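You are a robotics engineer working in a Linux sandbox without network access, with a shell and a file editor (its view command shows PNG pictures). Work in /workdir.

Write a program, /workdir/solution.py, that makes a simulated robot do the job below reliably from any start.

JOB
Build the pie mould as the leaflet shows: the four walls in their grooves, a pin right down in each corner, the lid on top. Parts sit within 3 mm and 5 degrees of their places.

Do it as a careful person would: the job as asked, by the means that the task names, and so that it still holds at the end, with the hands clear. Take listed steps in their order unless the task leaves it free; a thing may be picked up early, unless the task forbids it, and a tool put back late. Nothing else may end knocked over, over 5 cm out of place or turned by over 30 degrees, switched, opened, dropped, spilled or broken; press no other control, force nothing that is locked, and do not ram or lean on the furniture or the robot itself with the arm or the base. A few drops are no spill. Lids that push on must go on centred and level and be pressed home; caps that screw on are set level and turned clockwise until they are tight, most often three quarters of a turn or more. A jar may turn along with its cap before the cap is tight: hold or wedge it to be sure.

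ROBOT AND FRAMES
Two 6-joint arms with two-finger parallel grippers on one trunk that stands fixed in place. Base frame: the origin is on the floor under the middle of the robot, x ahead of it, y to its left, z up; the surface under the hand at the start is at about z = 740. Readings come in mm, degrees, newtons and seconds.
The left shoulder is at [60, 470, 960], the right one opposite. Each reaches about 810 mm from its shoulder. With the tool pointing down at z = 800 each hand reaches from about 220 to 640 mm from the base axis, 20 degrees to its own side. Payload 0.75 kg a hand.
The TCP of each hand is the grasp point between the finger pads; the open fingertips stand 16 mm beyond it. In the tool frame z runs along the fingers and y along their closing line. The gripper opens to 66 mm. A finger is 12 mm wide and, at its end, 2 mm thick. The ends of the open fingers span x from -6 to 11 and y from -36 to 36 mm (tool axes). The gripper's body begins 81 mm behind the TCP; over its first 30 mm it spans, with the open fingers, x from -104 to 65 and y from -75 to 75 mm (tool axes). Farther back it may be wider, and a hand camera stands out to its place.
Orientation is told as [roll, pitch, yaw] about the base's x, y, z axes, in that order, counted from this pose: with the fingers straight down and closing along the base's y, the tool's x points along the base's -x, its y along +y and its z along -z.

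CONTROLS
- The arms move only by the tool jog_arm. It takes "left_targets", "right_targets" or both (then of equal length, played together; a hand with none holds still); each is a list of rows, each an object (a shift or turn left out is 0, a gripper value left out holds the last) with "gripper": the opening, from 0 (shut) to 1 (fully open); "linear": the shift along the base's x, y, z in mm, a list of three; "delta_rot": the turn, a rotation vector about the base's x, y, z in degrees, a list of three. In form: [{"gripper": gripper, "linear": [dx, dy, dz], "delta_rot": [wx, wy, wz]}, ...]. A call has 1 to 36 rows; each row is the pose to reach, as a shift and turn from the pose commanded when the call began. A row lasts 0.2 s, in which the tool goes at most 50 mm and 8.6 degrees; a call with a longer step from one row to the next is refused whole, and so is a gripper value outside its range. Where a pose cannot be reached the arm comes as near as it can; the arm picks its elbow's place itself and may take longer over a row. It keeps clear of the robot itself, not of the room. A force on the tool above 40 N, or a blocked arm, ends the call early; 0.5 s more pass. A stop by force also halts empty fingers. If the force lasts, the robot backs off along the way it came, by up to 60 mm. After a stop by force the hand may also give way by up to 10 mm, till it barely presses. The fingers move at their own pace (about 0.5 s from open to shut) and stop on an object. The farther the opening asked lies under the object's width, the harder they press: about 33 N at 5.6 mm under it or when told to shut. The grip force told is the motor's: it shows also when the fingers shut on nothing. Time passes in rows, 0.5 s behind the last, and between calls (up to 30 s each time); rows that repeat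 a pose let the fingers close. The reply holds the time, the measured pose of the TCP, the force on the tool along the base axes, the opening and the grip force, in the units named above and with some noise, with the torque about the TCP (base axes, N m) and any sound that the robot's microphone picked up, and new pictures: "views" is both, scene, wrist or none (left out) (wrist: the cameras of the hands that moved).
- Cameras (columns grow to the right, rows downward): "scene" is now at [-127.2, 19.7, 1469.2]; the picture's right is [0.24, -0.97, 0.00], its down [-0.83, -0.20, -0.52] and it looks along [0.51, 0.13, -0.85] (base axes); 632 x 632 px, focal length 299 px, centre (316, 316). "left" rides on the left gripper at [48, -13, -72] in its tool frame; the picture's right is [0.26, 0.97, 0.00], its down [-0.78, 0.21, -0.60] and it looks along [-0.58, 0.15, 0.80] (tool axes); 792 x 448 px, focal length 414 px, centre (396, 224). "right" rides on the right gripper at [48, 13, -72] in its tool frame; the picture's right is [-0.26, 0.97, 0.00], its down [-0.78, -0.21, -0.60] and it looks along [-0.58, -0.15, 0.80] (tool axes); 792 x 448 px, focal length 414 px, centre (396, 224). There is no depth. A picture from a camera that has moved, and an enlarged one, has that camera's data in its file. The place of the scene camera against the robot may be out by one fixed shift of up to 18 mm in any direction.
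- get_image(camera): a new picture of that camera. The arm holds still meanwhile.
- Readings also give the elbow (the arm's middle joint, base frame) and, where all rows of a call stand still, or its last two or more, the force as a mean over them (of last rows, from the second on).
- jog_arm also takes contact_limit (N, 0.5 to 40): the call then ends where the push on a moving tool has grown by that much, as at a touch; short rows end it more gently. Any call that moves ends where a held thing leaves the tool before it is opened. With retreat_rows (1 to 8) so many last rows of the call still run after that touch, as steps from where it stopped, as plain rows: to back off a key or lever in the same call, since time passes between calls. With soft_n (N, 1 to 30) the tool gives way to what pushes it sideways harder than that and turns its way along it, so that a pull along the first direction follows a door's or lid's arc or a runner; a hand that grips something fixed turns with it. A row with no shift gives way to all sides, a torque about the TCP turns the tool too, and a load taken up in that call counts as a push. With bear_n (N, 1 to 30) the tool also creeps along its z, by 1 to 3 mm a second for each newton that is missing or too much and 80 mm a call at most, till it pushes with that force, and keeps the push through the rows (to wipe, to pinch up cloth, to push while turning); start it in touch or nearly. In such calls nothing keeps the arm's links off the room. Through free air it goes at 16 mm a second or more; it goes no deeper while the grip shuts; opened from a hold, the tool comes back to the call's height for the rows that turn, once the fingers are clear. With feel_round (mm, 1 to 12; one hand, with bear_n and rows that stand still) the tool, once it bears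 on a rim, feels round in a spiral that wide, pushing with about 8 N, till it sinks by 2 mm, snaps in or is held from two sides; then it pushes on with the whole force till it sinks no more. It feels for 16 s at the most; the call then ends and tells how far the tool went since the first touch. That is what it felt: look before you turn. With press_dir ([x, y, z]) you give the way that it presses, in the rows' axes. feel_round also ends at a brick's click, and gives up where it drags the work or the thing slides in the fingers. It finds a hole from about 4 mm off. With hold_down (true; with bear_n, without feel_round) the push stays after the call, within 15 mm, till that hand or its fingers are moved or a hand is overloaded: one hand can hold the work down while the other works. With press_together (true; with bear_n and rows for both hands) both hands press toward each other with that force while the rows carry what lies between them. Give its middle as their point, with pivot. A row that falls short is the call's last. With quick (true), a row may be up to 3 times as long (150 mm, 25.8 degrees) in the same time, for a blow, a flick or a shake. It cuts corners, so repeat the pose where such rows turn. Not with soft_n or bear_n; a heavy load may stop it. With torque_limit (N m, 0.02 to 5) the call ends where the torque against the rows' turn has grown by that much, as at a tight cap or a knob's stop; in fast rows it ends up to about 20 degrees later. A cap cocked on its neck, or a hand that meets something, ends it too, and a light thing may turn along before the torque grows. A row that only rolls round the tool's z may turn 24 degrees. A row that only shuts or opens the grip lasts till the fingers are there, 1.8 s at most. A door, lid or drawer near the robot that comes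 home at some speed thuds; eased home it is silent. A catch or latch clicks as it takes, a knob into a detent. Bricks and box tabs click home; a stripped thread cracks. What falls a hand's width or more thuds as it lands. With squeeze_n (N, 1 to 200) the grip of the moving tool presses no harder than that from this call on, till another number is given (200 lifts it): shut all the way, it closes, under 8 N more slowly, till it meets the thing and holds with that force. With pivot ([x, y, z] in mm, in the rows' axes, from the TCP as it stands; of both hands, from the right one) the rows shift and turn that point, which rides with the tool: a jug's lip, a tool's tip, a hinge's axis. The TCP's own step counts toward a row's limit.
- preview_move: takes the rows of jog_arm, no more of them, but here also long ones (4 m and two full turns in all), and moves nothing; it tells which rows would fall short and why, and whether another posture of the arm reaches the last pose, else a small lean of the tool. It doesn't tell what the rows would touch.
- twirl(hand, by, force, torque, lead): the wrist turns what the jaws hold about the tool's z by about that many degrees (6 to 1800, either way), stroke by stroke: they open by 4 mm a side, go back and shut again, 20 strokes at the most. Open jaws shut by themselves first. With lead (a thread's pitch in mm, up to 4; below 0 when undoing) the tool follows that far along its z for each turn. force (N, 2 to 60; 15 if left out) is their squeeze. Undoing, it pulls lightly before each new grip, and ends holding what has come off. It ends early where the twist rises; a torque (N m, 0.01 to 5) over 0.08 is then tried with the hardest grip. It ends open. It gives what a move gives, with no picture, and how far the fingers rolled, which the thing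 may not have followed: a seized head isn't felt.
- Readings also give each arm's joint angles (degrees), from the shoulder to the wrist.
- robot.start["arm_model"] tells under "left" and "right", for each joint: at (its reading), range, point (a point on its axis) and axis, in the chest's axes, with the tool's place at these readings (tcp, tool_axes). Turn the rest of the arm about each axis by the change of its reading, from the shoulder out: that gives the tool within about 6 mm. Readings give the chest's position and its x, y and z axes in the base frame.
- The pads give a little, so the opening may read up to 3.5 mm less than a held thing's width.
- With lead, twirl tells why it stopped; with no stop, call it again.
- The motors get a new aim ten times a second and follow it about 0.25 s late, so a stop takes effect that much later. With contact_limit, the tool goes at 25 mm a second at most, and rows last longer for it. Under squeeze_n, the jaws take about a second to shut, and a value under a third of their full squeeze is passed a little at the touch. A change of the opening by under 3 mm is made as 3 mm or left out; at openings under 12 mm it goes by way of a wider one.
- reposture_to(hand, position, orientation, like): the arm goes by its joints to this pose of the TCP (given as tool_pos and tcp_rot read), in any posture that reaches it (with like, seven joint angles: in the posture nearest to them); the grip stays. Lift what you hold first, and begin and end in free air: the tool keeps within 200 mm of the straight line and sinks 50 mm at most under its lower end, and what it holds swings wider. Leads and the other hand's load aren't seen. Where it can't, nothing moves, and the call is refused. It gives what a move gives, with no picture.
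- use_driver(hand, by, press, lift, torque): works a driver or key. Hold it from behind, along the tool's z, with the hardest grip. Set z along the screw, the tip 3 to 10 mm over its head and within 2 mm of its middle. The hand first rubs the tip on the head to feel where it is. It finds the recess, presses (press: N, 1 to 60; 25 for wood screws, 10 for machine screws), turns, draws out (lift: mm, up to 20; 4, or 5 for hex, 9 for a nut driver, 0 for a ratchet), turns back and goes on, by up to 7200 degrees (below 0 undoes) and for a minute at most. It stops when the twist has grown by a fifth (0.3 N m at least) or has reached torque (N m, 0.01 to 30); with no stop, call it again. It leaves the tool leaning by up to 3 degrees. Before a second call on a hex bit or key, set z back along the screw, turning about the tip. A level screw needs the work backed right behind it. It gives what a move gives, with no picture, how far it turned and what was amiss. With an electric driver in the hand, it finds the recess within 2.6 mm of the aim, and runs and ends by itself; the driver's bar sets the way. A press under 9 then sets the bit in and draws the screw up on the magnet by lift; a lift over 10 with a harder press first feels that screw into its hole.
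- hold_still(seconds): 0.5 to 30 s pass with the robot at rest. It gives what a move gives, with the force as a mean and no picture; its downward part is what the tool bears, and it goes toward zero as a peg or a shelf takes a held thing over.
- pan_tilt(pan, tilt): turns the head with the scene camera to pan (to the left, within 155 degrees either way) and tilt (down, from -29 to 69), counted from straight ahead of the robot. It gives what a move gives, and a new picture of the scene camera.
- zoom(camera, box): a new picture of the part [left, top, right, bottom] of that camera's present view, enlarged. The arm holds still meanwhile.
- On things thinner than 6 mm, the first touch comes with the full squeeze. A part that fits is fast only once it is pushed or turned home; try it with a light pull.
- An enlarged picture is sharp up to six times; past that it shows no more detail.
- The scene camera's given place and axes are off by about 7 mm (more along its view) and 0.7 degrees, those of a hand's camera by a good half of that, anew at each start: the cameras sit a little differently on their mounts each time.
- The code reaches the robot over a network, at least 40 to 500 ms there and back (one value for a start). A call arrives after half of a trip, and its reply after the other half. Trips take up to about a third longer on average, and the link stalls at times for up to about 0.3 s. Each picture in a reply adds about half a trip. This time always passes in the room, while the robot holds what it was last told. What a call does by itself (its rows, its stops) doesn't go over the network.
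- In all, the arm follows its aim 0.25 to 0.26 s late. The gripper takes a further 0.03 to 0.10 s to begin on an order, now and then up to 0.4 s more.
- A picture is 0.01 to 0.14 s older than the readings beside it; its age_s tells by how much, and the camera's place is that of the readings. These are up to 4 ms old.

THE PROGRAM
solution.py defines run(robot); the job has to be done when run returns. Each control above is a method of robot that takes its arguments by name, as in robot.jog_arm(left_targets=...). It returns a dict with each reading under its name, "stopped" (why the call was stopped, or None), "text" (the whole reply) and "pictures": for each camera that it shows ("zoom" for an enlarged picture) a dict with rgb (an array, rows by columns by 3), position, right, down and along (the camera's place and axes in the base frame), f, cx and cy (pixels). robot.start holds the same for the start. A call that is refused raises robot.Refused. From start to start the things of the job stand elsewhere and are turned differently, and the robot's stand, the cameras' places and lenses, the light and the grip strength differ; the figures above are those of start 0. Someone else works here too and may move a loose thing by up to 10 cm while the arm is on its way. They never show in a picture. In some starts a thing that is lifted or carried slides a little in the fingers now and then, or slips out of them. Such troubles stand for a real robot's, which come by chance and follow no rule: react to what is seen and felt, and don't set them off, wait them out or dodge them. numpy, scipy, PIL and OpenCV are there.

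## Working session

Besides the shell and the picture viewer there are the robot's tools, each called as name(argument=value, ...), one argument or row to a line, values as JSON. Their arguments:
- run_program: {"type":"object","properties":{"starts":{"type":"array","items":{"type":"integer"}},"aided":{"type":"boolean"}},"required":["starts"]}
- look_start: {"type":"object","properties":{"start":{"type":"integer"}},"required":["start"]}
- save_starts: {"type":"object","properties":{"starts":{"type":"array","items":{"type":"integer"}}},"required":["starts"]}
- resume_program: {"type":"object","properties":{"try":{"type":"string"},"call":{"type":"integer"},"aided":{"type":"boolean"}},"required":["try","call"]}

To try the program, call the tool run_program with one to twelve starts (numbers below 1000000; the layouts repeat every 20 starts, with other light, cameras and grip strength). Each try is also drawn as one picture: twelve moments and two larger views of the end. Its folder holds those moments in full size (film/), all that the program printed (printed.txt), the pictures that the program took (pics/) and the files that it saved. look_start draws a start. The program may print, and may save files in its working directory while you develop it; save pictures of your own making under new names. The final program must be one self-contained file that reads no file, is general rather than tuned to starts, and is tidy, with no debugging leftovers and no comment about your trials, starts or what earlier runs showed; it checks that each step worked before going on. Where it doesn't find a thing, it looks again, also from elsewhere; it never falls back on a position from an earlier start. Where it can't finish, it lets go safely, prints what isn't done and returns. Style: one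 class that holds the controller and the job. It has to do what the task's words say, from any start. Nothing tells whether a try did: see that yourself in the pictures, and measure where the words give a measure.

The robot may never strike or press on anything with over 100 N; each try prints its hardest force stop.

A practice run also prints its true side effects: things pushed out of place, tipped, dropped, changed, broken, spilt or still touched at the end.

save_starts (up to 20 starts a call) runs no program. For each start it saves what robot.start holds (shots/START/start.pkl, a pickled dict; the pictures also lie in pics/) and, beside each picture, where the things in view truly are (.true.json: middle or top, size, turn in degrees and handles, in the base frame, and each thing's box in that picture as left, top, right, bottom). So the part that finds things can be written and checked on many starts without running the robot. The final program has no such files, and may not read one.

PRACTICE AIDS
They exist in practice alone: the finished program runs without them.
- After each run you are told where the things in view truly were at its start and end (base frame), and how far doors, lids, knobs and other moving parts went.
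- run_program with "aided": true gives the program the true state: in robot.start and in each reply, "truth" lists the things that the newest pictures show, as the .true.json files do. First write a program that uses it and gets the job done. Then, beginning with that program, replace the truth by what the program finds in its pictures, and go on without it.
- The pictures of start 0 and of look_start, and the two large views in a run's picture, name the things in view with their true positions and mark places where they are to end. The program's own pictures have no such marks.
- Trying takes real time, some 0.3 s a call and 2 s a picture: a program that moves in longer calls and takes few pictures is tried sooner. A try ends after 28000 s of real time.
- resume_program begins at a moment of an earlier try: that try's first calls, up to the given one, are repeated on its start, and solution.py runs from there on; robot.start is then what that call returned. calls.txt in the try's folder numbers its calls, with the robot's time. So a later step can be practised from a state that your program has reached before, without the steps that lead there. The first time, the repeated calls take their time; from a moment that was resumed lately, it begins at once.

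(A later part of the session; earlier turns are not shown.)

```bash
cd /workdir; cat dev/src/b_est.py
```

```text
# ---------------------------------------------------------------- grasps and viewpoints

STILL = np.eye(4)
HEADINGS = {'long': (-90, 90), 'short': (-90, 90),
            'pin': range(0, 360, 15), 'lid': range(0, 360, 15)}
# (y and z on the part, its width there, cost)
GRIP_SPOTS = {'long': [(y, 60, 3, (y / 28) ** 2) for y in range(-60, 61, 10)],
              'short': [(y, z, 3, (y / 16) ** 2 + (z - 61) / 3) for y in range(-21, 22, 7)
                        for z in (61, 65)] + [(y, 61, 11, 6) for y in (-40, 40)],
              'pin': [(0, 74, 13, 0), (0, 48, 4, 3)], 'lid': [(0, 33, 27, 0)]}
RISE = {'long': 10, 'short': 10, 'pin': 65, 'lid': 15}     # from its seat till a part is free
# ways out of a tight place: mm straight up, back along the fingers, and up by the shoulder joint
DETOURS = [(0, 0, 0), (30, 0, 0), (0, 50, 0), (0, 0, 45), (65, 0, 0), (0, 0, 85), (0, 110, 0),
           (110, 0, 0), (0, 0, 140), (70, 90, 0), (0, 0, 250), (0, 120, 250)]
DRIFT = np.array([0.6, 0.6, 0.6, 0.16, 0.16, 0.16])        # what the arm model leaves unexplained


def raised(T, height, aside=0):
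    return pose((0, aside, height)) @ T


def outward(part):
    """A short wall comes in from outside along y, between the round knuckles, which guide it."""
    kind, _, seat = PARTS[part]
    return np.sign(seat[1, 3]) if kind == 'short' else 0


@functools.lru_cache(None)
def grasps(kind):
    """Tool poses in the part's frame. Those of one family differ only by the part's symmetry."""
    found, bulges = [], model(PIECES[kind][1:])
    for (y, z, width, cost), tilt, roll, heading in itertools.product(
            GRIP_SPOTS[kind], range(0, 66, 5), (0, 180), HEADINGS[kind]):
        T = pose((0, y, z)) @ tool_axes(heading, tilt, roll) @ pose(-PAD)
        if width > 10 or clearance(finger_model(3), T, bulges, STILL) > 1:
            family = (y * heading, z, tilt, roll, heading % 180 * (kind == 'lid'))
            found.append(Record(T=T, width=width, cost=cost + (tilt / 35) ** 2, family=family,
                                index=len(found), back=carry(T, (0, 0, -90))))
    return found


def viewpoint(hand, target, distance, heading, tilt):
    """The tool pose from which its camera sees the target between the fingertips."""
    axes = tool_axes(heading, tilt, 0)
    return pose(target - carry(axes @ MOUNTS[hand], (0, -0.1 * distance, distance))) @ axes


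def cheapest(options, surcharge, patience=np.inf):
    """The least total of a (cost, ...) option and its surcharge, and that option or None.

    Surcharges are slow to reckon; the search ends after so many that were no better.
    """
    least, best, waited = np.inf, None, 0
    for cost, *option in sorted(options, key=lambda option: option[0]):
        if cost >= least or best and waited > patience:
            break
        total = cost + surcharge(*option)
        waited += 1
        if total < least:
            least, best, waited = total, option, 0
    return least, best


class MouldBuilder:
    """The estimate of the scene, the control of the arms and the job."""

    def __init__(self, robot):
        self.robot = robot
        self.random = np.random.default_rng(0)
        self.lenses = {camera: make_view(camera, picture)
                       for camera, picture in robot.start['pictures'].items()}
        # Each frame is parent @ before @ (six numbers of the state) @ after.
        self.tree = {'stand': ('kit', STILL, pose((-500, 0, -752))),
                     'scene camera': ('stand', STILL, STILL)}
        spreads = {'stand': (100, 100, 3, 0.1, 0.1, 6), 'scene camera': (10, 10, 12, 0.7, 0.7, 0.7)}
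        for hand, side in HANDS.items():
            for name, parent, before, spread in (
                    (' base', 'stand', pose((60, -470 * side, 960)), (4, 4, 4, 0.1, 0.1, 0.1)),
                    (' joints', hand + ' base', STILL, (0.8, 0.8, 0.8, 2, 2, 2.5)),
                    ('', hand + ' joints', STILL, DRIFT),
                    (' camera', hand, MOUNTS[hand], (3, 3, 7, 0.3, 0.3, 0.3))):
                self.tree[hand + name], spreads[hand + name] = (parent, before, STILL), spread
        for part, (_, home, _) in PARTS.items():
            self.tree[part], spreads[part] = ('kit', home, STILL), (1, 1, 0.2, 0.7, 0.7, 0.7)
        self.block = {name: slice(6 * i, 6 * i + 6) for i, name in enumerate(self.tree)}
        self.x = np.zeros(6 * len(self.tree))
        self.P = np.diag(np.concatenate([spreads[name] for name in self.tree]) ** 2.0)
        self.q, self.gap, self.aim = {}, {}, {}
        self.lead = {hand: np.array([-FRICTION, FRICTION]) for hand in HANDS}
        self.read(robot.start)

    # ------------------------------------------------------------ the estimate

    def frame(self, name, x=None):
        """The pose of a frame of the tree in the kit's frame."""
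        if name == 'kit':
            return STILL
        parent, before, after = self.tree[name]
        own = (self.x if x is None else x)[self.block[name]]
        if name.endswith(' joints'):
            hand = name.split()[0]
            return self.frame(parent, x) @ links(hand, self.q[hand] + own)[-1]
        return self.frame(parent, x) @ before @ pose(own[:3], own[3:]) @ after

    def motion(self, name, x):
        """How a frame moves for each number of the state."""
        J = np.zeros((6, len(x)))
        while name != 'kit':
            parent, before, _ = self.tree[name]
            own, columns = x[self.block[name]], J[:, self.block[name]]
            T = self.frame(parent, x) @ before
            if name.endswith(' joints'):
                hand = name.split()[0]
                columns[:] = twists(*joint_lines(hand, T @ links(hand, self.q[hand] + own)))
            else:
                columns[:3, :3] = T[:3, :3]
                T = T @ pose(own[:3], own[3:])
                columns[:, 3:] = twists(T[:3, 3], T[:3, :3].T)
            name = parent
        return J

    def doubt(self, name, spread, keep=1.0):
        """Keeps that share of what is known of a frame's own numbers, and adds a spread."""
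        block = self.block[name]
        self.x[block] *= keep
        self.P[block] *= keep
        self.P[:, block] *= keep
        self.P[block, block] += np.diag(np.square(spread))

    def attach(self, part, parent, spread, T=None):
        """Lets a part rest on the kit or ride with a hand; the spread is about its middle or grip."""
        local = inv(self.frame(parent)) @ (self.frame(part) if T is None else T)
        before = pose(PAD) if parent in HANDS else pose(local[:3, 3])
        self.tree[part] = (parent, before, inv(before) @ local)
        self.doubt(part, spread, keep=0)

    def holder(self, part):
        parent = self.tree[part][0]
        return parent if parent in HANDS else None

    def read(self, reply):
        """Takes over the joint angles (from the TCP, which reads more finely) and the openings."""
        for hand, side in HANDS.items():
            T = pose(np.subtract(reply[hand + '_tool_pos'], (60, -470 * side, 960)))
            T[:3, :3] = Rotation.from_euler('xyz', reply[hand + '_tcp_rot'], degrees=True).as_matrix()
            q = joints_for(hand, T @ TOOL_DOWN, 1 if reply[hand + '_joint angles'][5] >= 0 else -1)
            turned = norm(q - self.q.get(hand, q))
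            keep = np.exp(-(turned + min(2 * turned, 2)) / 80)
            self.doubt(hand, DRIFT * np.sqrt(1 - keep ** 2), keep)
            self.q[hand], self.gap[hand] = q, reply[hand + '_finger_gap']

    def tool_at(self, hand, q):
        """Where the tool truly is at these joint readings."""
        drift = self.x[self.block[hand]]
        return (self.frame(hand + ' base') @ links(hand, q + self.x[self.block[hand + ' joints']])[-1]
                @ pose(drift[:3], drift[3:]))

    def solve(self, hand, T):
        """The joint readings at which the tool truly is at T."""
        drift = self.x[self.block[hand]]
        local = inv(self.frame(hand + ' base')) @ T @ inv(pose(drift[:3], drift[3:]))
        return joints_for(hand, local) - self.x[self.block[hand + ' joints']]

    def arm_bodies(self, hand, q=None, gap=None):
        """Fingers, palm, forearm and upper arm, each as (model, pose)."""
        q = self.q[hand] if q is None else q
        gap = self.gap[hand] if gap is None else gap
        frames = self.frame(hand + ' base') @ links(hand, q + self.x[self.block[hand + ' joints']])
        tool = self.tool_at(hand, q)
        return [(finger_model(max(round(gap), 0)), tool), (palm_model(hand), tool),
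                (FORE, frames[2]), (UPPER, frames[1])]

    def shape(self, name):
        return KIT if name == 'kit' else FINGERTIPS if name in HANDS else MODELS[PARTS[name][0]]

    # ------------------------------------------------------------ seeing

    def take(self, camera, point=None, scale=0.45):
        """A picture; enlarged round the point to about so many mm a pixel, if one is given."""
        lens = self.lenses[camera]
        if point is not None:
            local = carry(inv(self.frame(camera + ' camera')), point)
            zoom = min(6, local[2] / lens.f / scale)
            if zoom > 1.2:
                half = lens.size / 2 / zoom
                middle = np.clip(pixels(lens, local), half, lens.size - half)
                corners = np.r_[middle - half, middle + half].round().astype(int).tolist()
                return make_view(camera, self.robot.zoom(camera=camera, box=corners)['pictures']['zoom'])
        return make_view(camera, self.robot.get_image(camera=camera)['pictures'][camera])

    def samples(self, view, names, x, step=5, margin=-3):
        """Points on the visible edges of the named frames' models."""
        camera = self.frame(view.camera + ' camera', x)
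        blockers = [(self.shape(name), self.frame(name, x)) for name in ('kit', *PARTS)]
        blockers += self.arm_bodies('left') + self.arm_bodies('right')
        owners, points, directions = [], [], []
        for i, name in enumerate(names):
            M = inv(camera) @ self.frame(name, x)
            lines = carry(M, outline(self.shape(name), inv(M)[:3, 3]))
            spots, along = spread_along(view, lines, step, margin)
            owners.append(np.full(len(spots), i))
            points.append(spots)
            directions.append(along)
        owners, points, directions = map(np.concatenate, (owners, points, directions))
        seen = np.ones(len(points), bool)
        for shape, T in blockers if view.camera not in names else ():
            M = inv(T) @ camera
            seen[seen] = ~hidden(shape, M[:3, 3], carry(M, points[seen]))
        return Record(view=view, names=names, x=x, owners=owners[seen], points=points[seen],
                      directions=directions[seen], spots=pixels(view, points[seen]),
                      normals=image_normals(view, points[seen], directions[seen]))

    def moved(self, sample, x):
        """The sample's spots and normals at another state."""
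        points, directions = sample.points.copy(), sample.directions.copy()
        camera = sample.view.camera + ' camera'
        old, new = self.frame(camera, sample.x), inv(self.frame(camera, x))
        for i, name in enumerate(sample.names):
            M, own = new @ self.frame(name, x) @ inv(self.frame(name, sample.x)) @ old, sample.owners == i
            points[own], directions[own] = carry(M, points[own]), directions[own] @ M[:3, :3].T
        return pixels(sample.view, points), image_normals(sample.view, points, directions)

    def slopes(self, sample, x):
        """How far each spot moves along its normal for each number of the state."""
        camera = sample.view.camera + ' camera'
        T, depth = self.frame(camera, sample.x), sample.points[:, 2:]
        inward = (sample.normals * sample.points[:, :2]).sum(1, keepdims=True) / depth
        pull = (np.c_[sample.normals, -inward] * sample.view.f / depth) @ T[:3, :3].T
        lever = np.c_[pull, np.cross(carry(T, sample.points), pull)]
        J = -lever @ self.motion(camera, x)
        for i, name in enumerate(sample.names):
            J[sample.owners == i] += lever[sample.owners == i] @ self.motion(name, x)
        return J

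    def posterior(self, x, J, offsets, weights):
        """State and covariance, given offsets measured from where the spots lie at x."""
        live = np.flatnonzero(np.abs(J).max(0) > 1e-9)
        J, P = J[:, live], self.P[np.ix_(live, live)]
        information = J.T @ (J * weights[:, None])
        gain = self.P[:, live] @ inv(np.eye(len(live)) + information @ P)
        return (self.x + gain @ (J.T @ (weights * (offsets + J @ (x - self.x)[live]))),
                self.P - gain @ information @ self.P[live])

    def guesses(self, view, names, most):
        """States, drawn from the estimate's spread, at which the models lie well on the view."""
        sample = self.samples(view, names, self.x, step=7, margin=20)
        if len(sample.spots) < 15:
            return []
        draws = 1.2 * self.random.standard_normal((most, len(self.x))) @ np.linalg.cholesky(
            self.P + 1e-8 * np.eye(len(self.x))).T
        trial = np.array([self.moved(sample, self.x + draw)[0] - sample.spots for draw in draws[:20]])
        shifts = trial.mean(1)
        narrow, wide = np.sqrt(np.abs(np.linalg.eigvalsh(shifts.T @ shifts / len(shifts))))
        warp = (trial - shifts[:, None]).std()
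        if wide + warp < 1.5:
            return []
        radius = np.clip(2.5 * narrow + 2, 4, 56)
        left_over = max(0, 1 - radius / (2.5 * wide))
        found = []
        for draw in draws[:int(20 + 6 * (warp + left_over * wide / 3) ** 2)]:
            spots, normals = self.moved(sample, self.x + draw)
            back = (sample.spots - spots).mean(0) * (1 - left_over)
            merit, shift = best_shift(view, spots + back, normals, radius)
            found.append((merit, self.x + draw, spots + back + shift))
        states, taken = [], []
        for _, x, wanted in sorted(found, key=lambda guess: -guess[0]):
            if all(norm(wanted - other, axis=1).mean() > 2 for other in taken):
                for _ in range(2):
                    offsets = ((wanted - self.moved(sample, x)[0]) * sample.normals).sum(1)
                    x = self.posterior(x, self.slopes(sample, x), offsets, np.full(len(offsets), 0.1))[0]
                states.append(x)
                taken.append(wanted)
            if len(states) == 5:
                break
        return states

    def refine(self, views, names, x):
        """Draws the models' edges onto those in the views, starting at the state x."""
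        for blurs in ((3, 2.5, 2, 1.5, 1.2, 1), (1.3, 1, 1)):
            samples = [s for s in (self.samples(view, names, x) for view in views) if len(s.spots)]
            if not samples:
                return Record(merit=-np.inf, quality=0, count=0)
            J = np.concatenate([self.slopes(sample, x) for sample in samples])
            peaks, strengths = map(np.concatenate, zip(*(
                edge_peaks(s.view, s.spots, s.normals) for s in samples)))
            rough = np.concatenate([0.12 * s.view.f / s.points[:, 2] for s in samples])
            origin = x
            for blur in np.repeat(blurs, 2):
                variance = blur ** 2 + rough ** 2
                miss = peaks - (J @ (x - origin))[:, None]
                shares = strengths * np.exp(-miss ** 2 / (2 * variance[:, None]))
                support = shares.sum(1) + 1e-9
                x, P = self.posterior(origin, J, (shares * peaks).sum(1) / support,
                                      support / (support + 0.15) / (3 * variance))
        scores = np.log1p(support / 0.15)
        surprise = (x - self.x) @ np.linalg.solve(self.P + 1e-8 * np.eye(len(x)), x - self.x)
        return Record(x=x, P=(P + P.T) / 2, quality=scores.mean(), count=len(scores),
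                      merit=(scores - 0.6).sum() - 0.7 * surprise)

    def fit(self, views, names, need=0.9, most=400):
        """Updates the estimate from the views, if the named models are there to be seen."""
        starts = [self.x] + [x for view in views for x in self.guesses(view, names, most)]
        best = max((self.refine(views, names, x) for x in starts), key=lambda result: result.merit)
        good = best.quality > need and best.count >= 20 and best.merit > 0
        if good:
            self.x, self.P = best.x, best.P
        return good

    def landmarks(self, without=None):
        """The kit and the parts that lie at well-known places on it."""
        return ['kit'] + [part for part in PARTS if part != without and not self.holder(part)
                          and np.trace(self.P[self.block[part], self.block[part]][:3, :3]) < 9]

    def look(self, part):
        """Pictures from the cameras that see the part, each fitted to the things round it."""
        middle = carry(self.frame(part), self.shape(part).centre)
        if self.holder(part):
            middle[2] -= 25
        views = []
        for camera, lens in self.lenses.items():
            seen = self.samples(lens, [part], self.x, step=2)
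            length = 2 * seen.points[:, 2].sum() / lens.f
            if camera == 'scene' or length > 50:
                views.append(self.take(camera, middle))
                self.fit(views[-1:], self.landmarks(without=part))
        return views

    def find_kit(self):
        """Finds the kit with the head camera, which then stays as it is."""
        for pan, widen in ((0, 0), (25, 40), (-25, 40), (0, 80)):
            reply = self.robot.pan_tilt(pan=pan, tilt=50)
            picture = reply['pictures']['scene']
            u, _, v = np.linalg.svd(np.c_[picture['right'], picture['down'], picture['along']])
            given = pose(picture['position'])
            given[:3, :3] = u @ v
            self.tree['scene camera'] = ('stand', given, STILL)
            self.doubt('stand', (widen, widen, 0, 0, 0, widen / 2))
            if (self.fit([make_view('scene', picture)], ['kit', *PARTS], need=0.7, most=2500)
                    and self.fit([self.take('scene', (-40, 0, 0), 1.2)], ['kit', *PARTS], need=1.2)):
                return
        raise LookupError('the kit is not to be seen')
```

```bash
cd /workdir; cat dev/src/c_move.py; cat dev/src/z_run.py
```

```text
    # ------------------------------------------------------------ moving

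    def take_command(self, hand):
        """Sets the arm's command, which the rows count from, to where the arm is."""
        aim = self.q[hand] - sag(hand, self.q[hand])
        T = pose((60, -470 * HANDS[hand], 960)) @ links(hand, aim)[-1]
        angles = Rotation.from_matrix((T @ TOOL_DOWN)[:3, :3]).as_euler('xyz', degrees=True)
        self.read(self.robot.reposture_to(hand=hand, position=T[:3, 3].tolist(),
                                          orientation=angles.tolist(),
                                          like=np.insert(aim, 2, 0).tolist()))
        self.aim[hand] = aim

    def send(self, hand, aims, gap=None):
        """Plays joint commands, one a row."""
        steps, last = [], self.aim[hand]
        for aim in aims:
            count = 1 + int(self.distance(hand, last, aim) / 43)
            steps += list(np.linspace(last, aim, count + 1)[1:])
            last = aim
        for chunk in np.array_split(steps, 1 + (len(steps) - 1) // 36):
            origin = links(hand, self.aim[hand])[-1]
            rows = [{'linear': (T[:3, 3] - origin[:3, 3]).tolist(),
                     'delta_rot': turn_of(T @ inv(origin)).tolist(),
                     **({} if gap is None else {'gripper': gap / OPEN})}
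                    for T in (links(hand, aim)[-1] for aim in chunk)]
            reply = self.robot.jog_arm(**{hand + '_targets': rows})
            self.aim[hand] = chunk[-1]
            self.read(reply)
            if reply['stopped']:
                self.take_command(hand)
                raise RuntimeError(f'the {hand} arm was stopped: {reply["stopped"]}')

    @staticmethod
    def distance(hand, q_from, q_to):
        """The length of a step in mm, with a degree of turn counted as several."""
        step = inv(links(hand, q_from)[-1]) @ links(hand, q_to)[-1]
        return max(norm(step[:3, 3]), 5.2 * norm(turn_of(step)), 4 * np.abs(q_to - q_from).max())

    def drive(self, hand, path, free=True):
        """Follows joint readings, one a row, leading each joint by its friction; then rests.

        How far a move through free air falls short or long corrects those leads.
        """
        lead, aims = self.lead[hand], []
        for last, q in zip([self.q[hand], *path], path):
            push = np.clip((q - last) / 0.01, -1, 1)
            rest = q - sag(hand, q) + lead.mean(0)
            aims.append(rest + push * (lead[1] - lead[0]) / 2)
        self.send(hand, aims + [aims[-1]] * 2 + [rest])
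        if free:
            miss = np.clip(path[-1] - self.q[hand], -0.5, 0.5)
            lead += miss * (0.25 * np.abs(push) + 0.06 * np.outer((-1, 1), push))

    def rest(self, hand, gap=None, rows=1):
        """Takes the load off the joints where they are, and moves the fingers if asked."""
        self.send(hand, [self.q[hand] - sag(hand, self.q[hand]) + self.lead[hand].mean(0)] * rows, gap)

    def grip(self, hand, gap):
        if abs(gap - self.gap[hand]) > 1.5:
            self.rest(hand, gap, rows=5)

    def slide(self, hand, T, speed=5.0, free=True):
        """Moves the tool in a straight line, at so many mm a row and slower at the end."""
        start = self.frame(hand)
        length = max(norm(T[:3, 3] - start[:3, 3]), 3 * norm(turn_of(inv(start) @ T)), 1e-3)
        left = [length]
        while left[-1] > 0:
            left.append(max(0, left[-1] - min(speed, 0.7 + 0.3 * left[-1])))
        path = [self.solve(hand, blend(start, T, 1 - rest / length)) for rest in left[1:]]
        if any((q < LOWEST - 4).any() or (q > HIGHEST + 4).any() for q in path):
            raise RuntimeError(f'the {hand} arm does not reach')
        self.drive(hand, path, free)

    def settle(self, hand, T, point=PAD, tolerance=1.1):
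        """Brings a point that rides with the tool to where it is with the tool at T."""
        for _ in range(4):
            if norm((carry(self.frame(hand), point) - carry(T, point)) * (1, 1, 0.3)) < tolerance:
                return
            self.slide(hand, T)

    def obstacles(self, hand, without=None, other_arm=True):
        things = [(ROOM, STILL), (KIT, STILL)]
        things += [(self.shape(part), self.frame(part)) for part in PARTS
                   if part != without and self.holder(part) != hand]
        things += [(COLUMN, self.frame(side + ' base')) for side in HANDS]
        return things + (self.arm_bodies(OTHER[hand]) if other_arm else [])

    def room(self, hand, q, obstacles):
        """The clearance of the arm, and of what it holds, at these joint readings."""
        bodies = self.arm_bodies(hand, q)[:3]
        to_there = bodies[0][1] @ inv(self.frame(hand))
        bodies += [(self.shape(part), to_there @ self.frame(part))
                   for part in PARTS if self.holder(part) == hand]
        return min(clearance(*body, *thing) for body in bodies for thing in obstacles)

    def route(self, hand, goal):
        """Joint readings, one a row, along a clear way to the goal; slow where it is tight."""
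        obstacles, ends = self.obstacles(hand), (self.q[hand], goal)
        places = [self.tool_at(hand, q) for q in ends]
        rooms = [self.room(hand, q, obstacles) for q in ends]

        def via(end, up=0, back=0, swing=0):
            q = self.solve(hand, raised(places[end], up) @ pose((0, 0, -back))) if up or back else ends[end]
            return q - (0, swing / 11, 0, 0, 0, 0)

        @functools.lru_cache(None)
        def leg(first, second, margin):
            a, b = via(*first), via(*second)
            if any(any(stop[1:]) and strain(q) == np.inf for stop, q in ((first, a), (second, b))):
                return None
            coarse = np.linspace(a, b, 6)
            length = sum(self.distance(hand, *pair) for pair in zip(coarse, coarse[1:]))
            path = np.linspace(a, b, 2 + int(length / 14))
            speeds = np.zeros(len(path))
            for i in self.random.permutation(len(path)):
                room, at = self.room(hand, path[i], obstacles), self.tool_at(hand, path[i])[:3, 3]
                if room < min(margin, *(0.7 * near - 1 + margin / 70 * max(0, norm(at - place[:3, 3]) - 35)
                                        for near, place in zip(rooms, places))):
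                    return None
                speeds[i] = np.clip(0.7 * room, 6, 36)
            return path, speeds

        for margin in (22, 10):
            for out, home in sorted(itertools.product(DETOURS, DETOURS), key=np.sum):
                stops = [(0, 0, 0, 0), (0, *out), (1, *home), (1, 0, 0, 0)]
                legs = [(*pair, margin) for pair in zip(stops, stops[1:]) if pair[0] != pair[1]]
                if all(leg(*piece) for piece in sorted(legs, key=lambda piece: piece[1][0] - piece[0][0])):
                    return [q for piece in legs for q in self.paced(hand, *leg(*piece))]
        raise RuntimeError(f'the {hand} arm has no clear way')

    def paced(self, hand, path, speeds):
        """The path in steps of about those speeds, with a gentle start and end."""
        along = np.cumsum([0] + [self.distance(hand, a, b) for a, b in zip(path, path[1:])])
        marks = [0]
        while len(marks) < 2 or marks[-1] < along[-1]:
            done = marks[-1]
            marks.append(done + min(np.interp(done, along, speeds), 8 + 0.7 * done,
                                    2 + 0.5 * (along[-1] - done)))
        return np.transpose([np.interp(marks[1:], along, column) for column in np.transpose(path)])

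    def travel(self, hand, T):
        goal = self.solve(hand, T)
        if strain(goal) == np.inf:
            raise RuntimeError(f'the {hand} arm does not reach')
        self.drive(hand, self.route(hand, goal))

    def calibrate(self, hand):
        """Learns the errors of the hand's camera mount and joints from its own pictures."""
        self.grip(hand, OPEN)
        side, visited = HANDS[hand], []
        for distance in (340, 280, 240, 220):
            here, options = self.q[hand], []
            for target, heading, tilt in itertools.product(
                    ((-90, -200 * side, 20), (-10, 0, 10), (-70, 170 * side, 20)),
                    range(0, 360, 30), (-55, -30, -5, 15)):
                T = viewpoint(hand, target, distance, heading, tilt)
                self.q[hand] = self.solve(hand, T)
                J = self.motion(hand + ' joints', self.x)
                J = np.r_[J[:3] + np.cross(J[3:].T, T[:3, 3]).T, J[3:] / RAD] / DRIFT[:, None]
                gain = np.linalg.slogdet(np.eye(6) + J @ self.P @ J.T)[1]
                if all(norm(self.q[hand] - q) > 40 for q in visited):
                    options.append((strain(self.q[hand]) / 3 - gain + norm(self.q[hand] - here) / 200, T))
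            self.q[hand] = here
            obstacles = self.obstacles(hand)
            _, choice = cheapest(options, lambda T: np.where(
                self.room(hand, self.solve(hand, T), obstacles) > distance / 5, 0, np.inf))
            self.travel(hand, choice[0])
            visited.append(self.q[hand])
            view = self.take(hand)
            self.fit([view], [hand], need=1.2, most=1500)
            self.fit([view], ['kit', *PARTS])


def run(robot):
    MouldBuilder(robot).build()
```

```bash
cd /workdir; cat dev/src/d_job.py; cat dev/src/y_dbg.py
```

```text
    # ------------------------------------------------------------ planning

    def effort(self, hand, *tools):
        """The cost of the postures for these tool poses, of which the first counts most."""
        costs = [strain(self.solve(hand, T)) for T in tools]
        return (costs[0] + max(costs)) / 2

    def crowding(self, hand, T, gap, obstacles):
        """The cost of how near the hand is to things with the tool at T."""
        fingers, *rest = [min(clearance(*body, *thing) for thing in obstacles)
                          for body in self.arm_bodies(hand, self.solve(hand, T), gap)[:3]]
        return np.inf if fingers < 0 or min(rest) < 2 else 1 / (fingers + 1) + 20 / min(rest)

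    def seatings(self, hand, part, grasp, seat):
        """Ways (cost, pose of the part, last pose of the tool) to set a part on its seat.

        A long wall beyond the reach of an upright grip goes in leaning toward the arm and is
        pushed upright between the loosened fingers.
        """
        kind = PARTS[part][0]
        toward = np.sign(carry(inv(seat), self.frame(hand + ' base')[:3, 3])[0])
        for lean in (0, 6, 9, 12, 15, 18) if kind == 'long' else (0,):
            goal, last = seat @ spin(1, toward * lean), seat @ grasp
            cost = self.effort(hand, goal @ grasp, raised(goal @ grasp, RISE[kind] + 20, 18 * outward(part)))
            if lean and cost < np.inf:
                pad = carry(grasp, PAD)
                last = seat @ pose(pad - (2 * toward, 0, 0), (0, toward * (lean + 7), 0)) @ pose(-pad) @ grasp
                cost += 3 + lean / 3 + self.effort(hand, last) / 2
            if cost < np.inf:
                yield cost, goal, last

    def plan(self, part):
        """The legs that bring a part to its seat: one hand's, or two in relay by a station."""
        kind, _, seat = PARTS[part]
        at, all_grasps = self.frame(part), grasps(kind)
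        things = {hand: self.obstacles(hand, part, other_arm=False) for hand in HANDS}

        def crowding(hand, grasp, where):
            return self.crowding(hand, where @ grasp.T, grasp.width + 20,
                                 things[hand] + [(MODELS[kind], where)])

        starts, ends = [], {}
        for hand, grasp in itertools.product(HANDS, all_grasps):
            cost = grasp.cost + self.effort(hand, at @ grasp.T, raised(at @ grasp.T, 50))
            if cost < np.inf:
                starts.append((cost, hand, grasp.index))
            if grasp.width == 3 or kind != 'short':
                for cost, goal, _ in self.seatings(hand, part, grasp.T, seat):
                    ends.setdefault((hand, grasp.family), []).append((cost, hand, grasp, goal))

        @functools.lru_cache(None)
        def start_crowding(hand, index):
            return crowding(hand, all_grasps[index], at)

        @functools.lru_cache(None)
        def finish(hand, family):
            """The cost of the best way to the seat with such a grasp, and the tool's pose there."""
            cost, best = cheapest(ends.get((hand, family), []), crowding)
            return cost, best and best[2] @ best[1].T

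        cost, direct = cheapest(starts, lambda hand, index: finish(hand, all_grasps[index].family)[0]
                                + start_crowding(hand, index))
        if cost < 18:
            hand, grasp = direct[0], all_grasps[direct[1]]
            return [Record(hand=hand, grasp=grasp, tools=[at @ grasp.T, finish(hand, grasp.family)[1]])]
        stations = self.stations(part)

        @functools.lru_cache(None)
        def efforts(hand, index):
            T = all_grasps[index].T
            return np.array([cost + self.effort(hand, where @ T) / 2 for cost, where in stations])

        def meeting(giver, first, taker, second):
            cost = 0
            if kind != 'lid':
                a, b = all_grasps[first], all_grasps[second]
                apart = min(clearance(mine, a.T, theirs, b.T)
                            for mine in (finger_model(a.width), palm_model(giver))
                            for theirs in (finger_model(b.width), palm_model(taker)))
                if apart < 7:
                    return np.inf
                cost = 30 / apart
            return (cost + start_crowding(giver, first)
                    + (efforts(giver, first) + efforts(taker, second)).min())

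        takers = [(grasp.cost + finish(hand, grasp.family)[0], hand, grasp.index)
                  for hand, grasp in itertools.product(HANDS, all_grasps)]
        pairs = [(a + b, giver, first, taker, second) for a, giver, first in starts
                 for b, taker, second in takers if a + b < min(cost, 40) and (kind == 'lid' or giver != taker
                     and norm(all_grasps[first].back - all_grasps[second].back) > 130)]
        _, relay = cheapest(pairs, meeting, patience=300)
        if relay:
            giver, first, taker, second = relay
            station = stations[(efforts(giver, first) + efforts(taker, second)).argmin()][1]
            a, b = all_grasps[first], all_grasps[second]
            return [Record(hand=giver, grasp=a, tools=[at @ a.T, station @ a.T], station=station),
                    Record(hand=taker, grasp=b, tools=[station @ b.T, finish(taker, b.family)[1]])]
        if direct:
            hand, grasp = direct[0], all_grasps[direct[1]]
            return [Record(hand=hand, grasp=grasp, tools=[at @ grasp.T, finish(hand, grasp.family)[1]])]
        raise LookupError(f'no hand can bring the {part} to its place')

    def stations(self, part):
        """Poses (cost, pose) at which a part can change hands: the lid on the board, others aloft."""
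        kind = PARTS[part][0]
        if kind == 'lid':
            things = self.obstacles('left', part, other_arm=False)[1:]
            places = [pose((x, y, 0), (0, 0, turn)) for x in range(-150, 80, 20)
                      for y in range(-260, 261, 40) for turn in range(0, 360, 30)]
            return [(0, T) for T in places if np.all(np.abs(carry(T, MODELS[kind].corners)[:, :2] + (31, 0)) < (175, 350))
                    and min(clearance(MODELS[kind], raised(T, 1), *thing) for thing in things) > 0.9
                    and min(clearance(LID_MARGIN, T, *thing) for thing in things) > 0]
        middle = (self.frame('left base') + self.frame('right base'))[:3, 3] / 2
        return [(abs(aside) / 100, pose((middle[0] + ahead, middle[1] + aside, 130), (0, 0, turn)))
                for ahead in (230, 300, 370) for aside in (-60, 0, 60) for turn in range(0, 360, 30)]

    def watch(self, hand, part=None, tools=()):
        """Parks a hand where its camera sees the mould, clear of the other at these tool poses."""
        worker = OTHER[hand]
        postures = [self.solve(worker, raised(T, height)) for T in tools for height in (0, 70)]
        busy = [body for q in postures for body in self.arm_bodies(worker, q)]
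        target = np.array([0, 0, 50.0])
        options = []
        for distance, aside, tilt in itertools.product((300, 370, 440, 520), range(-60, 61, 15), (0, 10, 20)):
            T = viewpoint(hand, target, distance, 90 * HANDS[hand] + aside, tilt)
            q = self.solve(hand, T)
            options.append((strain(q) / 2 + distance / 100 + (aside / 35) ** 2 + abs(tilt - 15) / 15
                            + min(1, norm(q - self.q[hand]) / 10), T))
        things = self.obstacles(hand, other_arm=False)

        def surcharge(T):
            q = self.solve(hand, T)
            room = min(self.room(hand, q, things), 2 * self.room(hand, q, self.arm_bodies(worker)))
            apart = self.room(hand, q, busy) if busy else 200
            if room < 30 or apart < 35:
                return np.inf
            cost = 150 / apart
            if part:
                kind, _, seat = PARTS[part]
                foot = carry(raised(seat, RISE[kind]), MODELS[kind].corners[MODELS[kind].corners[:, 2] < 20])
                eye = (T @ MOUNTS[hand])[:3, 3]
                cost += 4 * np.any([hidden(shape, carry(inv(at), eye), carry(inv(at), foot))
                                    for shape, at in busy[-8:-4]], 0).mean()
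            return cost

        _, choice = cheapest(options, surcharge)
        if not choice:
            raise RuntimeError(f'the {hand} hand finds no place to watch from')
        if norm(self.solve(hand, choice[0]) - self.q[hand]) > 4:
            self.travel(hand, choice[0])
        self.grip(hand, OPEN)

    # ------------------------------------------------------------ the job

    def pick(self, hand, part, grasp):
        """Takes a part, from above where it rests or along the fingers from the other hand."""
        kind, giver = PARTS[part][0], self.holder(part)

        def tool(back):
            T = self.frame(part) @ grasp.T
            return T @ pose((0, 0, -back)) if giver else raised(T, back)

        self.grip(hand, OPEN)
        self.travel(hand, tool(45))
        planned = self.frame(part)
        self.locate(part)
        if np.abs(carry(planned, MODELS[kind].corners) - carry(self.frame(part), MODELS[kind].corners)).max() > 12:
            raise RuntimeError(f'the {part} has moved')
        self.grip(hand, grasp.width + 20)
        self.slide(hand, tool(25), 8)
        self.slide(hand, tool(0))
        self.settle(hand, tool(0), tolerance=1.6)
        self.grip(hand, 0)
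        if self.gap[hand] < grasp.width - 8:
            raise RuntimeError(f'the fingers missed the {part}')
        centred = inv(self.frame(hand)) @ self.frame(part)
        centred[1, 3] -= (centred @ np.append(carry(grasp.T, PAD), 1))[1]
        self.attach(part, hand, (1, 0.4, 1, 2, 1, 1), self.frame(hand) @ centred)
        if giver:
            self.grip(giver, self.gap[giver] + 20)
            self.slide(giver, self.frame(giver) @ pose((0, 0, -50)), 10)
        else:
            self.slide(hand, raised(self.frame(hand), 45 if kind == 'pin' else 30), 7, free=False)

    def locate(self, part):
        """Finds where a part is now, in the fingers or at rest."""
        views = self.look(part)
        self.doubt(part, (3, 0.3, 3, 1, 3, 0.5) if self.holder(part) else (1, 1, 0.5, 1, 1, 1))
        if not self.fit(views, [part]):
            raise RuntimeError(f'the {part} is not where it was')

    def insert(self, part, seat):
        """Lines a held part up over a seat, lowers it, and lets go."""
        hand, kind = self.holder(part), PARTS[part][0]
        things = self.obstacles(hand, part, other_arm=False)
        grasp = inv(self.frame(part)) @ self.frame(hand)
        turns = range(0, 360, 15 if kind == 'pin' else 180)
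        _, choice = cheapest([way for turn in turns for way in self.seatings(hand, part, grasp, seat @ spin(2, turn))],
                          lambda goal, _: self.crowding(hand, raised(goal, 3) @ grasp, self.gap[hand] + 12, things))
        if not choice:
            raise RuntimeError(f'the {part} cannot be set in with this grip')
        goal, last = choice

        def tool(height, aside=0):
            return raised(goal, height, aside * outward(part)) @ inv(self.frame(part)) @ self.frame(hand)

        def foot():
            return (inv(self.frame(hand)) @ self.frame(part))[:3, 3]

        self.watch(OTHER[hand], part, [tool(0)])
        self.travel(hand, tool(RISE[kind] + 20, 18))
        self.locate(part)
        if outward(part):
            self.slide(hand, tool(RISE[kind] + 10, 10))
            self.settle(hand, tool(RISE[kind] + 10, 10), foot())
        for _ in range(3):
            self.slide(hand, tool(RISE[kind] + 8))
            self.settle(hand, tool(RISE[kind] + 8), foot())
            self.locate(part)
            if norm((self.frame(part) - goal)[:2, 3]) < 1.4:
                break
        self.slide(hand, tool(RISE[kind] - 6), 2, free=False)
        self.slide(hand, tool(-2), 3, free=False)
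        self.rest(hand)
        self.attach(part, 'kit', (1, 1, 1, 2, 2, 1))
        self.grip(hand, self.gap[hand] + 12)
        if norm(turn_of(inv(goal) @ seat)[:2]) > 1:
            self.slide(hand, last, 1.5, free=False)
            self.attach(part, 'kit', (1, 1, 2, 1, 3, 1), seat)
        self.slide(hand, raised(self.frame(hand), 35), 6)

    def fetch(self, part):
        """Gets a part into the hand that can set it in."""
        first, *second = self.plan(part)
        self.watch(OTHER[first.hand], None if second else part, first.tools)
        self.pick(first.hand, part, first.grasp)
        if second and part != 'lid':
            self.travel(first.hand, first.station @ inv(self.frame(part)) @ self.frame(first.hand))
            self.locate(part)
            self.pick(second[0].hand, part, second[0].grasp)
        elif second:
            self.insert(part, first.station)
            self.locate(part)
            self.fetch(part)

    def build(self):
        self.find_kit()
        for hand in HANDS:
            self.take_command(hand)
        for hand in HANDS:
            self.watch(OTHER[hand])
            self.calibrate(hand)
        for part in PARTS:
            self.fetch(part)
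            self.insert(part, PARTS[part][2])
            self.locate(part)


# ================================================================ development harness
import pickle, time, traceback, base64, zlib
np.set_printoptions(suppress=True, linewidth=220, precision=1)
LOG = open('trace.txt', 'w')
cv2.setNumThreads(1)


class Tap:
    def __init__(s, robot):
        s.r, s.start, s.Refused, s.log, s.n, s.clock, s.truth = robot, robot.start, robot.Refused, [], FIRST_CALL, 0, []
        s.owner = None

    def __getattr__(s, name):
        def call(**kw):
            reply = getattr(s.r, name)(**kw)
            s.n += 1
            s.clock = reply.get('clock', s.clock)
            if reply.get('truth'):
                s.truth = reply['truth']
            slim = {k: v for k, v in reply.items() if k not in ('pictures',)}
            slim['pictures'] = {c: {k: v for k, v in p.items() if k != 'rgb'} for c, p in reply.get('pictures', {}).items()}
            s.log.append(dict(n=s.n, name=name, kw=kw, reply=slim))
            if reply.get('stopped'):
                print(f'[{s.n}] STOPPED', reply['stopped'])
            return reply
        return call


TRUE_NAMES = {'long': 'long mould wall', 'short': 'short mould wall', 'pin': 'corner pin', 'lid': 'wooden mould lid'}
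CENTRE_Z = {'long': 36, 'short': 36, 'pin': 40, 'lid': 21}
_make_view = make_view


def make_view(camera, picture):
    view = _make_view(camera, picture)
    view.rgb = picture['rgb']
    return view


class Debug(MouldBuilder):
    depth = 0

    def say(s, *a):
        print(f'[{s.robot.n} {s.robot.clock:.0f}s]' + ' ' * s.depth, *a, flush=True, file=LOG)

    def state(s):
        return pickle.loads(pickle.dumps({k: v for k, v in vars(s).items() if k not in ('robot', 'lenses', 'snaps', 'depth', 'results', 'moves', 'fits') and not callable(v)}))

    def versus(s, part):
        things = s.robot.truth['things'] if isinstance(s.robot.truth, dict) else s.robot.truth
        base = [t for t in things if t['name'] == 'mould base']
        if base:
            s.origin = np.r_[base[0]['centre'][:2], 752]
        kind = PARTS[part][0]
        T = s.frame(part)
        mine = carry(T, (0, 0, CENTRE_Z[kind]))
        tilt = np.degrees(np.arccos(np.clip(T[2, 2], -1, 1)))
        sd = np.sqrt(np.diag(s.spread_of(part, mine)))
        text = f'at {T[:3, 3]} turn {turn_of(T @ inv(PARTS[part][2])) if kind != "pin" else np.degrees(T[:2, 2])} sd {sd}'
        same = [t for t in things if t['name'] == TRUE_NAMES[kind]]
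        if same and hasattr(s, 'origin'):
            t = min(same, key=lambda t: norm(t['centre'] - s.origin - mine))
            text += f' | err {mine - (t["centre"] - s.origin)} tilt {tilt:.1f}/{t["tilt"]} yaw {t["yaw"]}'
        return text

    def spread_of(s, name, point):
        J = s.motion(name, s.x)
        J = J[:3] + np.cross(J[3:].T, point).T
        return J @ s.P @ J.T

    def refine(s, *a, **k):
        r = super().refine(*a, **k)
        s.results.append(r)
        return r

    def take(s, *a, **k):
        view = super().take(*a, **k)
        view.n = s.robot.n
        return view

    def fit(s, views, names, *a, **k):
        s.results, before, t0 = [], s.state(), time.process_time()
        good = super().fit(views, names, *a, **k)
        best = max(s.results, key=lambda r: r.merit)
        s.fits.append(dict(state=before, views=[(v.camera, getattr(v, 'n', s.robot.n)) for v in views], names=names, a=a, k=k, good=good))
        dx = getattr(best, 'x', before['x']) - before['x']
        surprise = dx @ np.linalg.solve(before['P'] + 1e-8 * np.eye(len(dx)), dx)
        s.say(f'fit#{len(s.fits) - 1}', [v.camera + str(getattr(v, 'n', '')) for v in views], names[0], len(names), 'OK' if good else 'BAD',
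              f'q {best.quality:.2f} n {best.count} m {best.merit:.0f} chi {surprise:.0f} others {sorted({round(max(r.merit, -999)) for r in s.results})[::-1][1:3]} {time.process_time() - t0:.1f}s',
              s.versus(names[0]) if names[0] in PARTS else '')
        if OVERLAYS:
            for v in views:
                im = v.rgb.copy()
                for x, colour in ((before['x'], (255, 0, 255)), (getattr(best, 'x', s.x), (0, 255, 255) if good else (255, 255, 0))):
                    for u in s.samples(v, names, x, step=7 if colour[1] == 0 else 4).spots - .5:
                        cv2.circle(im, (int(u[0] * 16), int(u[1] * 16)), 8, colour, -1, cv2.LINE_AA, 4)
                cv2.putText(im, f'fit{len(s.fits) - 1} {v.camera}{getattr(v, "n", "")} {names[0]}', (3, 14), 0, .5, (0, 255, 0))
                cv2.imwrite(f'ov_{len(s.fits) - 1:03d}_{v.camera}.jpg', im[..., ::-1], [cv2.IMWRITE_JPEG_QUALITY, 88])
        return good

    def drive(s, hand, path, *a, **k):
        q0, lead = s.q[hand].copy(), s.lead[hand].copy()
        result = super().drive(hand, path, *a, **k)
        miss = (s.frame(hand) - s.tool_at(hand, path[-1]))[:3, 3]
        s.moves.append(dict(n=s.robot.n, hand=hand, q0=q0, path=np.array(path), q=s.q[hand].copy(), lead=lead, a=a, k=k, aim=s.aim[hand].copy(),
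                            held=[p for p in PARTS if s.holder(p) == hand]))
        if VERBOSE:
            s.say(f'drive {hand} rows {len(path)} {a} at {carry(s.frame(hand), PAD)} miss {miss} dq', np.array2string(s.q[hand] - path[-1], precision=2))
        return result


def traced(name):
    def method(s, *a, **k):
        s.say(name, *[x for x in a if isinstance(x, (str, int, float))])
        if name in SNAP:
            s.snaps[s.robot.n] = (name, [x for x in a if isinstance(x, str)], s.state())
        s.depth += 1
        try:
            result = getattr(super(Debug, s), name)(*a, **k)
        except Exception as error:
            s.say(name, 'raised', repr(error))
            raise
        finally:
            s.depth -= 1
        if name == 'grip':
            s.say(' gap', s.gap[a[0]])
        return result
    return method


for _name in TRACE:
    if hasattr(MouldBuilder, _name):
        setattr(Debug, _name, traced(_name))


def run(robot):
    tap = Tap(robot)
    if RESUME:
        state, lenses = pickle.loads(zlib.decompress(base64.b85decode(RESUME)))
        b = Debug.__new__(Debug)
        vars(b).update(state, robot=tap, lenses=lenses)
    else:
        b = Debug(tap)
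    b.snaps, b.moves, b.fits, b.results = {}, [], [], []
    try:
        exec(SCRIPT, {**globals(), 'b': b})
    except Exception:
        print(traceback.format_exc()[-700:])
        for camera in ('scene', 'left', 'right'):
            b.take(camera)
        b.take('scene', (-40, 0, 0), 1.2)
    finally:
        lenses = {c: Record(camera=c, f=l.f, centre=l.centre, size=l.size) for c, l in b.lenses.items()}
        with open('log.pkl', 'wb') as f:
            pickle.dump(dict(log=tap.log, snaps=b.snaps, moves=b.moves, fits=b.fits, lenses=lenses, end=b.state()), f)
        LOG.close()
        print('cpu', time.process_time())
```

```bash
cd /workdir; ls runs; ls runs/012* | head -40; cat dev/tr.sh; cat dev/rep.py; cat dev/sub.py; cat dev/lib.py
```

```text
002_start8
003_start0
004_start6
005_start11
005_start4
006_start11
007_start4
008_start4
009_start4
009_start9
010_start4
010_start9
011_start4
012_start0
012_start1
012_start10
012_start11
012_start12
012_start16
012_start17
012_start2
012_start3
012_start6
012_start8
012_start9
runs/012_start0:
calls.txt
film
film.png
log.pkl
ov_000_scene.jpg
ov_001_scene.jpg
ov_002_left.jpg
ov_003_left.jpg
ov_004_left.jpg
ov_005_left.jpg
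ov_006_left.jpg
ov_007_left.jpg
ov_008_left.jpg
ov_009_left.jpg
ov_010_right.jpg
ov_011_right.jpg
ov_012_right.jpg
ov_013_right.jpg
ov_014_right.jpg
ov_015_right.jpg
ov_016_right.jpg
ov_017_right.jpg
ov_018_scene.jpg
ov_019_right.jpg
ov_020_left.jpg
ov_021_left.jpg
ov_021_right.jpg
ov_021_scene.jpg
ov_022_scene.jpg
ov_023_right.jpg
ov_024_left.jpg
ov_025_left.jpg
ov_025_right.jpg
ov_025_scene.jpg
ov_026_scene.jpg
ov_027_right.jpg
ov_028_left.jpg
ov_029_left.jpg
ov_029_right.jpg
#!/bin/bash
# tr.sh run from_call to_call [all]
f=$(ls -d /workdir/runs/$1 | head -1)/trace.txt
awk -v a=$2 -v b=$3 '{n=substr($1,2)+0; if(n>=a&&n<=b) print}' $f | { if [ -z "$4" ]; then grep -v "kit [0-9]* OK\| grip \|locate \|watch "; else cat; fi; } | sed -e 's/others //' -e "s/'//g" -e 's/scene/s/g; s/right\([0-9]\)/r\1/g; s/left\([0-9]\)/l\1/g' -e 's/  */ /g' -e 's/\[ /[/g' -e 's/ dq .*//' -e 's/ [0-9.]*s at / at /'
"""offline access to the fits of a run"""
from lib import *
import json
from PIL import Image
from vis0 import sheet
class Run:
    def __init__(s,r):
        s.dir=rundir(r); s.L=load(r); s.pics={}
        files=sorted(f for f in glob.glob(s.dir+'/pics/*.png') if '/000_' not in f); k=0
        for e in s.L['log']:
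            for c,p in e['reply']['pictures'].items():
                s.pics[e['n']]=(files[k] if k<len(files) else None,p); k+=1
    def view(s,camera,n):
        f,p=s.pics[n]; rgb=np.array(Image.open(f).convert('RGB')); v=make_view(camera,dict(p,rgb=rgb)); v.rgb=rgb; v.n=n; return v
    def builder(s,state,cls=None):
        cls=cls or MouldBuilder; b=cls.__new__(cls); vars(b).update(pickle.loads(pickle.dumps(state)),lenses=s.L['lenses']); return b
    def fit(s,i,cls=None):
        f=s.L['fits'][i]; return s.builder(f['state'],cls),[s.view(*v) for v in f['views']],f
def wire(b,v,bodies,im=None,colour=(0,255,255)):
    im=v.rgb.copy() if im is None else im
    for shape,T in bodies:
        M=inv(b.frame(v.camera+' camera'))@T
        pts,_=spread_along(v,carry(M,outline(shape,inv(M)[:3,3])),3,0)
        for u in pixels(v,pts)-.5: cv2.circle(im,(int(u[0]*16),int(u[1]*16)),6,colour,-1,cv2.LINE_AA,4)
    return im
def sub(p,*pairs):
    p='/workdir/dev/'+p; s=open(p).read()
    for a,b in pairs:
        assert s.count(a)==1,(a,s.count(a)); s=s.replace(a,b)
    open(p,'w').write(s)
import pickle,glob,os,sys,time
_src=''.join(open('/workdir/dev/src/'+f).read() for f in ('a_geo.py','b_est.py','c_move.py','d_job.py'))
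open('/tmp/all.py','w').write(_src)
exec(compile(_src,'/tmp/all.py','exec'))
np.set_printoptions(suppress=True,linewidth=220,precision=2)
def rundir(r): return sorted(glob.glob(f'/workdir/runs/{r}*'))[0]
def load(r): return pickle.load(open(rundir(r)+'/log.pkl','rb'))
```

View /workdir/start0/pics/000_scene.png

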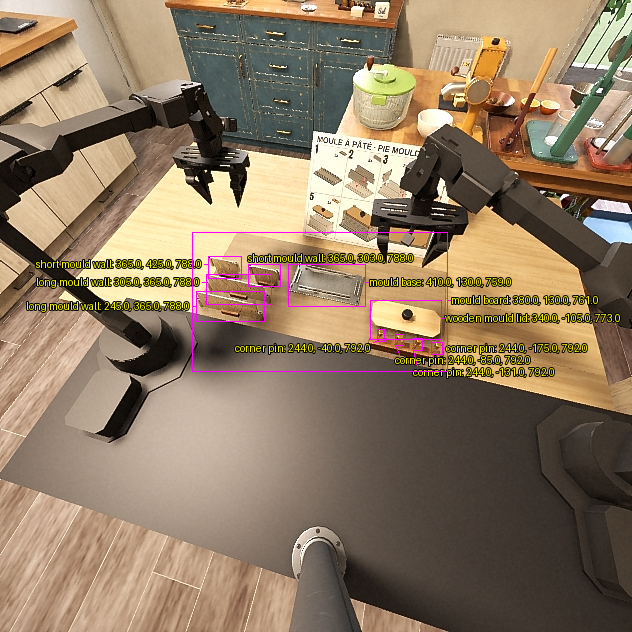

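```bash
cd /workdir; for r in 012_start3 012_start10; do echo == $r; grep -n "insert .*short\|fetch far left pin" runs/$r/trace.txt; done; a=$(grep "insert left short" runs/012_start3/trace.txt | head -1 | sed 's/\[\([0-9]*\) .*/\1/'); dev/tr.sh 012_start3 $a $((a+32))
```

```text
== 012_start3
164:[94 218s] insert left short wall
214:[124 277s] insert right short wall
245:[147 322s] fetch far left pin
== 012_start10
165:[98 284s] insert left short wall
225:[137 377s] insert right short wall
253:[156 414s] fetch far left pin
[94 218s] drive left rows 8 (False,) at [-45.3 295.4 90.7] miss [-1. 0.2 -1. ]
[94 218s] insert left short wall
[94 218s] gap 66.0
[96 228s] drive left rows 40 () at [-0.9 109.4 96.4] miss [-0.5 1.3 1.2]
[99 228s] fit#57 [s97, r98, l99] left short wall 1 OK q 1.59 n 473 m 466 chi 3 [462, 460] at [-0.6 109.1 29.9] turn [0.4 -0.6 179.9] sd [0.1 0.1 0.1]
[100 233s] drive left rows 5 (True,) at [0.9 99. 90.5] miss [0.6 -1.2 -0.5]
[101 234s] drive left rows 2 (True,) at [0.7 99.6 90.6] miss [0.4 -0.6 -0.4]
[102 237s] drive left rows 5 (True,) at [0. 90.9 92.7] miss [-0.3 0.6 3.7]
[103 238s] drive left rows 3 (True,) at [0.7 89.8 89.6] miss [0.4 -0.3 0.6]
[106 238s] fit#61 [s104, r105, l106] left short wall 1 OK q 1.57 n 436 m 423 chi 0 [422, 421] at [0.1 89.8 22.5] turn [0.2 0.1 -179.9] sd [0.1 0.1 0.1]
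[107 244s] drive left rows 9 (False,) at [1.2 90.5 74.7] miss [0.7 0.3 -0.4]
[108 246s] drive left rows 4 (False,) at [1.2 90.3 71.7] miss [0.7 0.1 2.6]
[110 248s] gap 14.1
[111 251s] drive left rows 9 (True,) at [0.8 90.8 105.4] miss [-0.7 0.3 -1.4]
[114 251s] fit#65 [s112, r113, l114] left short wall 1 OK q 1.49 n 519 m 459 chi 4 [457, 455] at [0.6 90.1 4.2] turn [0.2 6.9 179.8] sd [0.1 0.1 0.1]
[114 251s] fetch right short wall
[114 251s] plan right short wall
[114 251s] gap 66.0
[114 251s] pick left right short wall
[115 256s] gap 66.0
[116 264s] drive left rows 32 () at [-44.3 172.3 106.4] miss [0.7 -0.1 0.1]
[119 264s] fit#69 [s117, r118, l119] right short wall 1 OK q 1.50 n 562 m 504 chi 2 [503, 502] at [-45.1 173.5 0.2] turn [-0.1 0.5 -90. ] sd [0.1 0.1 0.1]
[120 267s] gap 23.0
[121 270s] drive left rows 7 (True,) at [-45.9 173.8 84.9] miss [-1.2 0.7 -1.4]
[122 273s] drive left rows 8 (True,) at [-43.9 174.1 60.1] miss [0.8 0.9 -1.1]
[123 274s] gap 2.0
[124 277s] drive left rows 8 (False,) at [-44.4 175. 88.4] miss [0. 1.1 -1.8]
[124 277s] insert right short wall
[124 277s] gap 66.0
```

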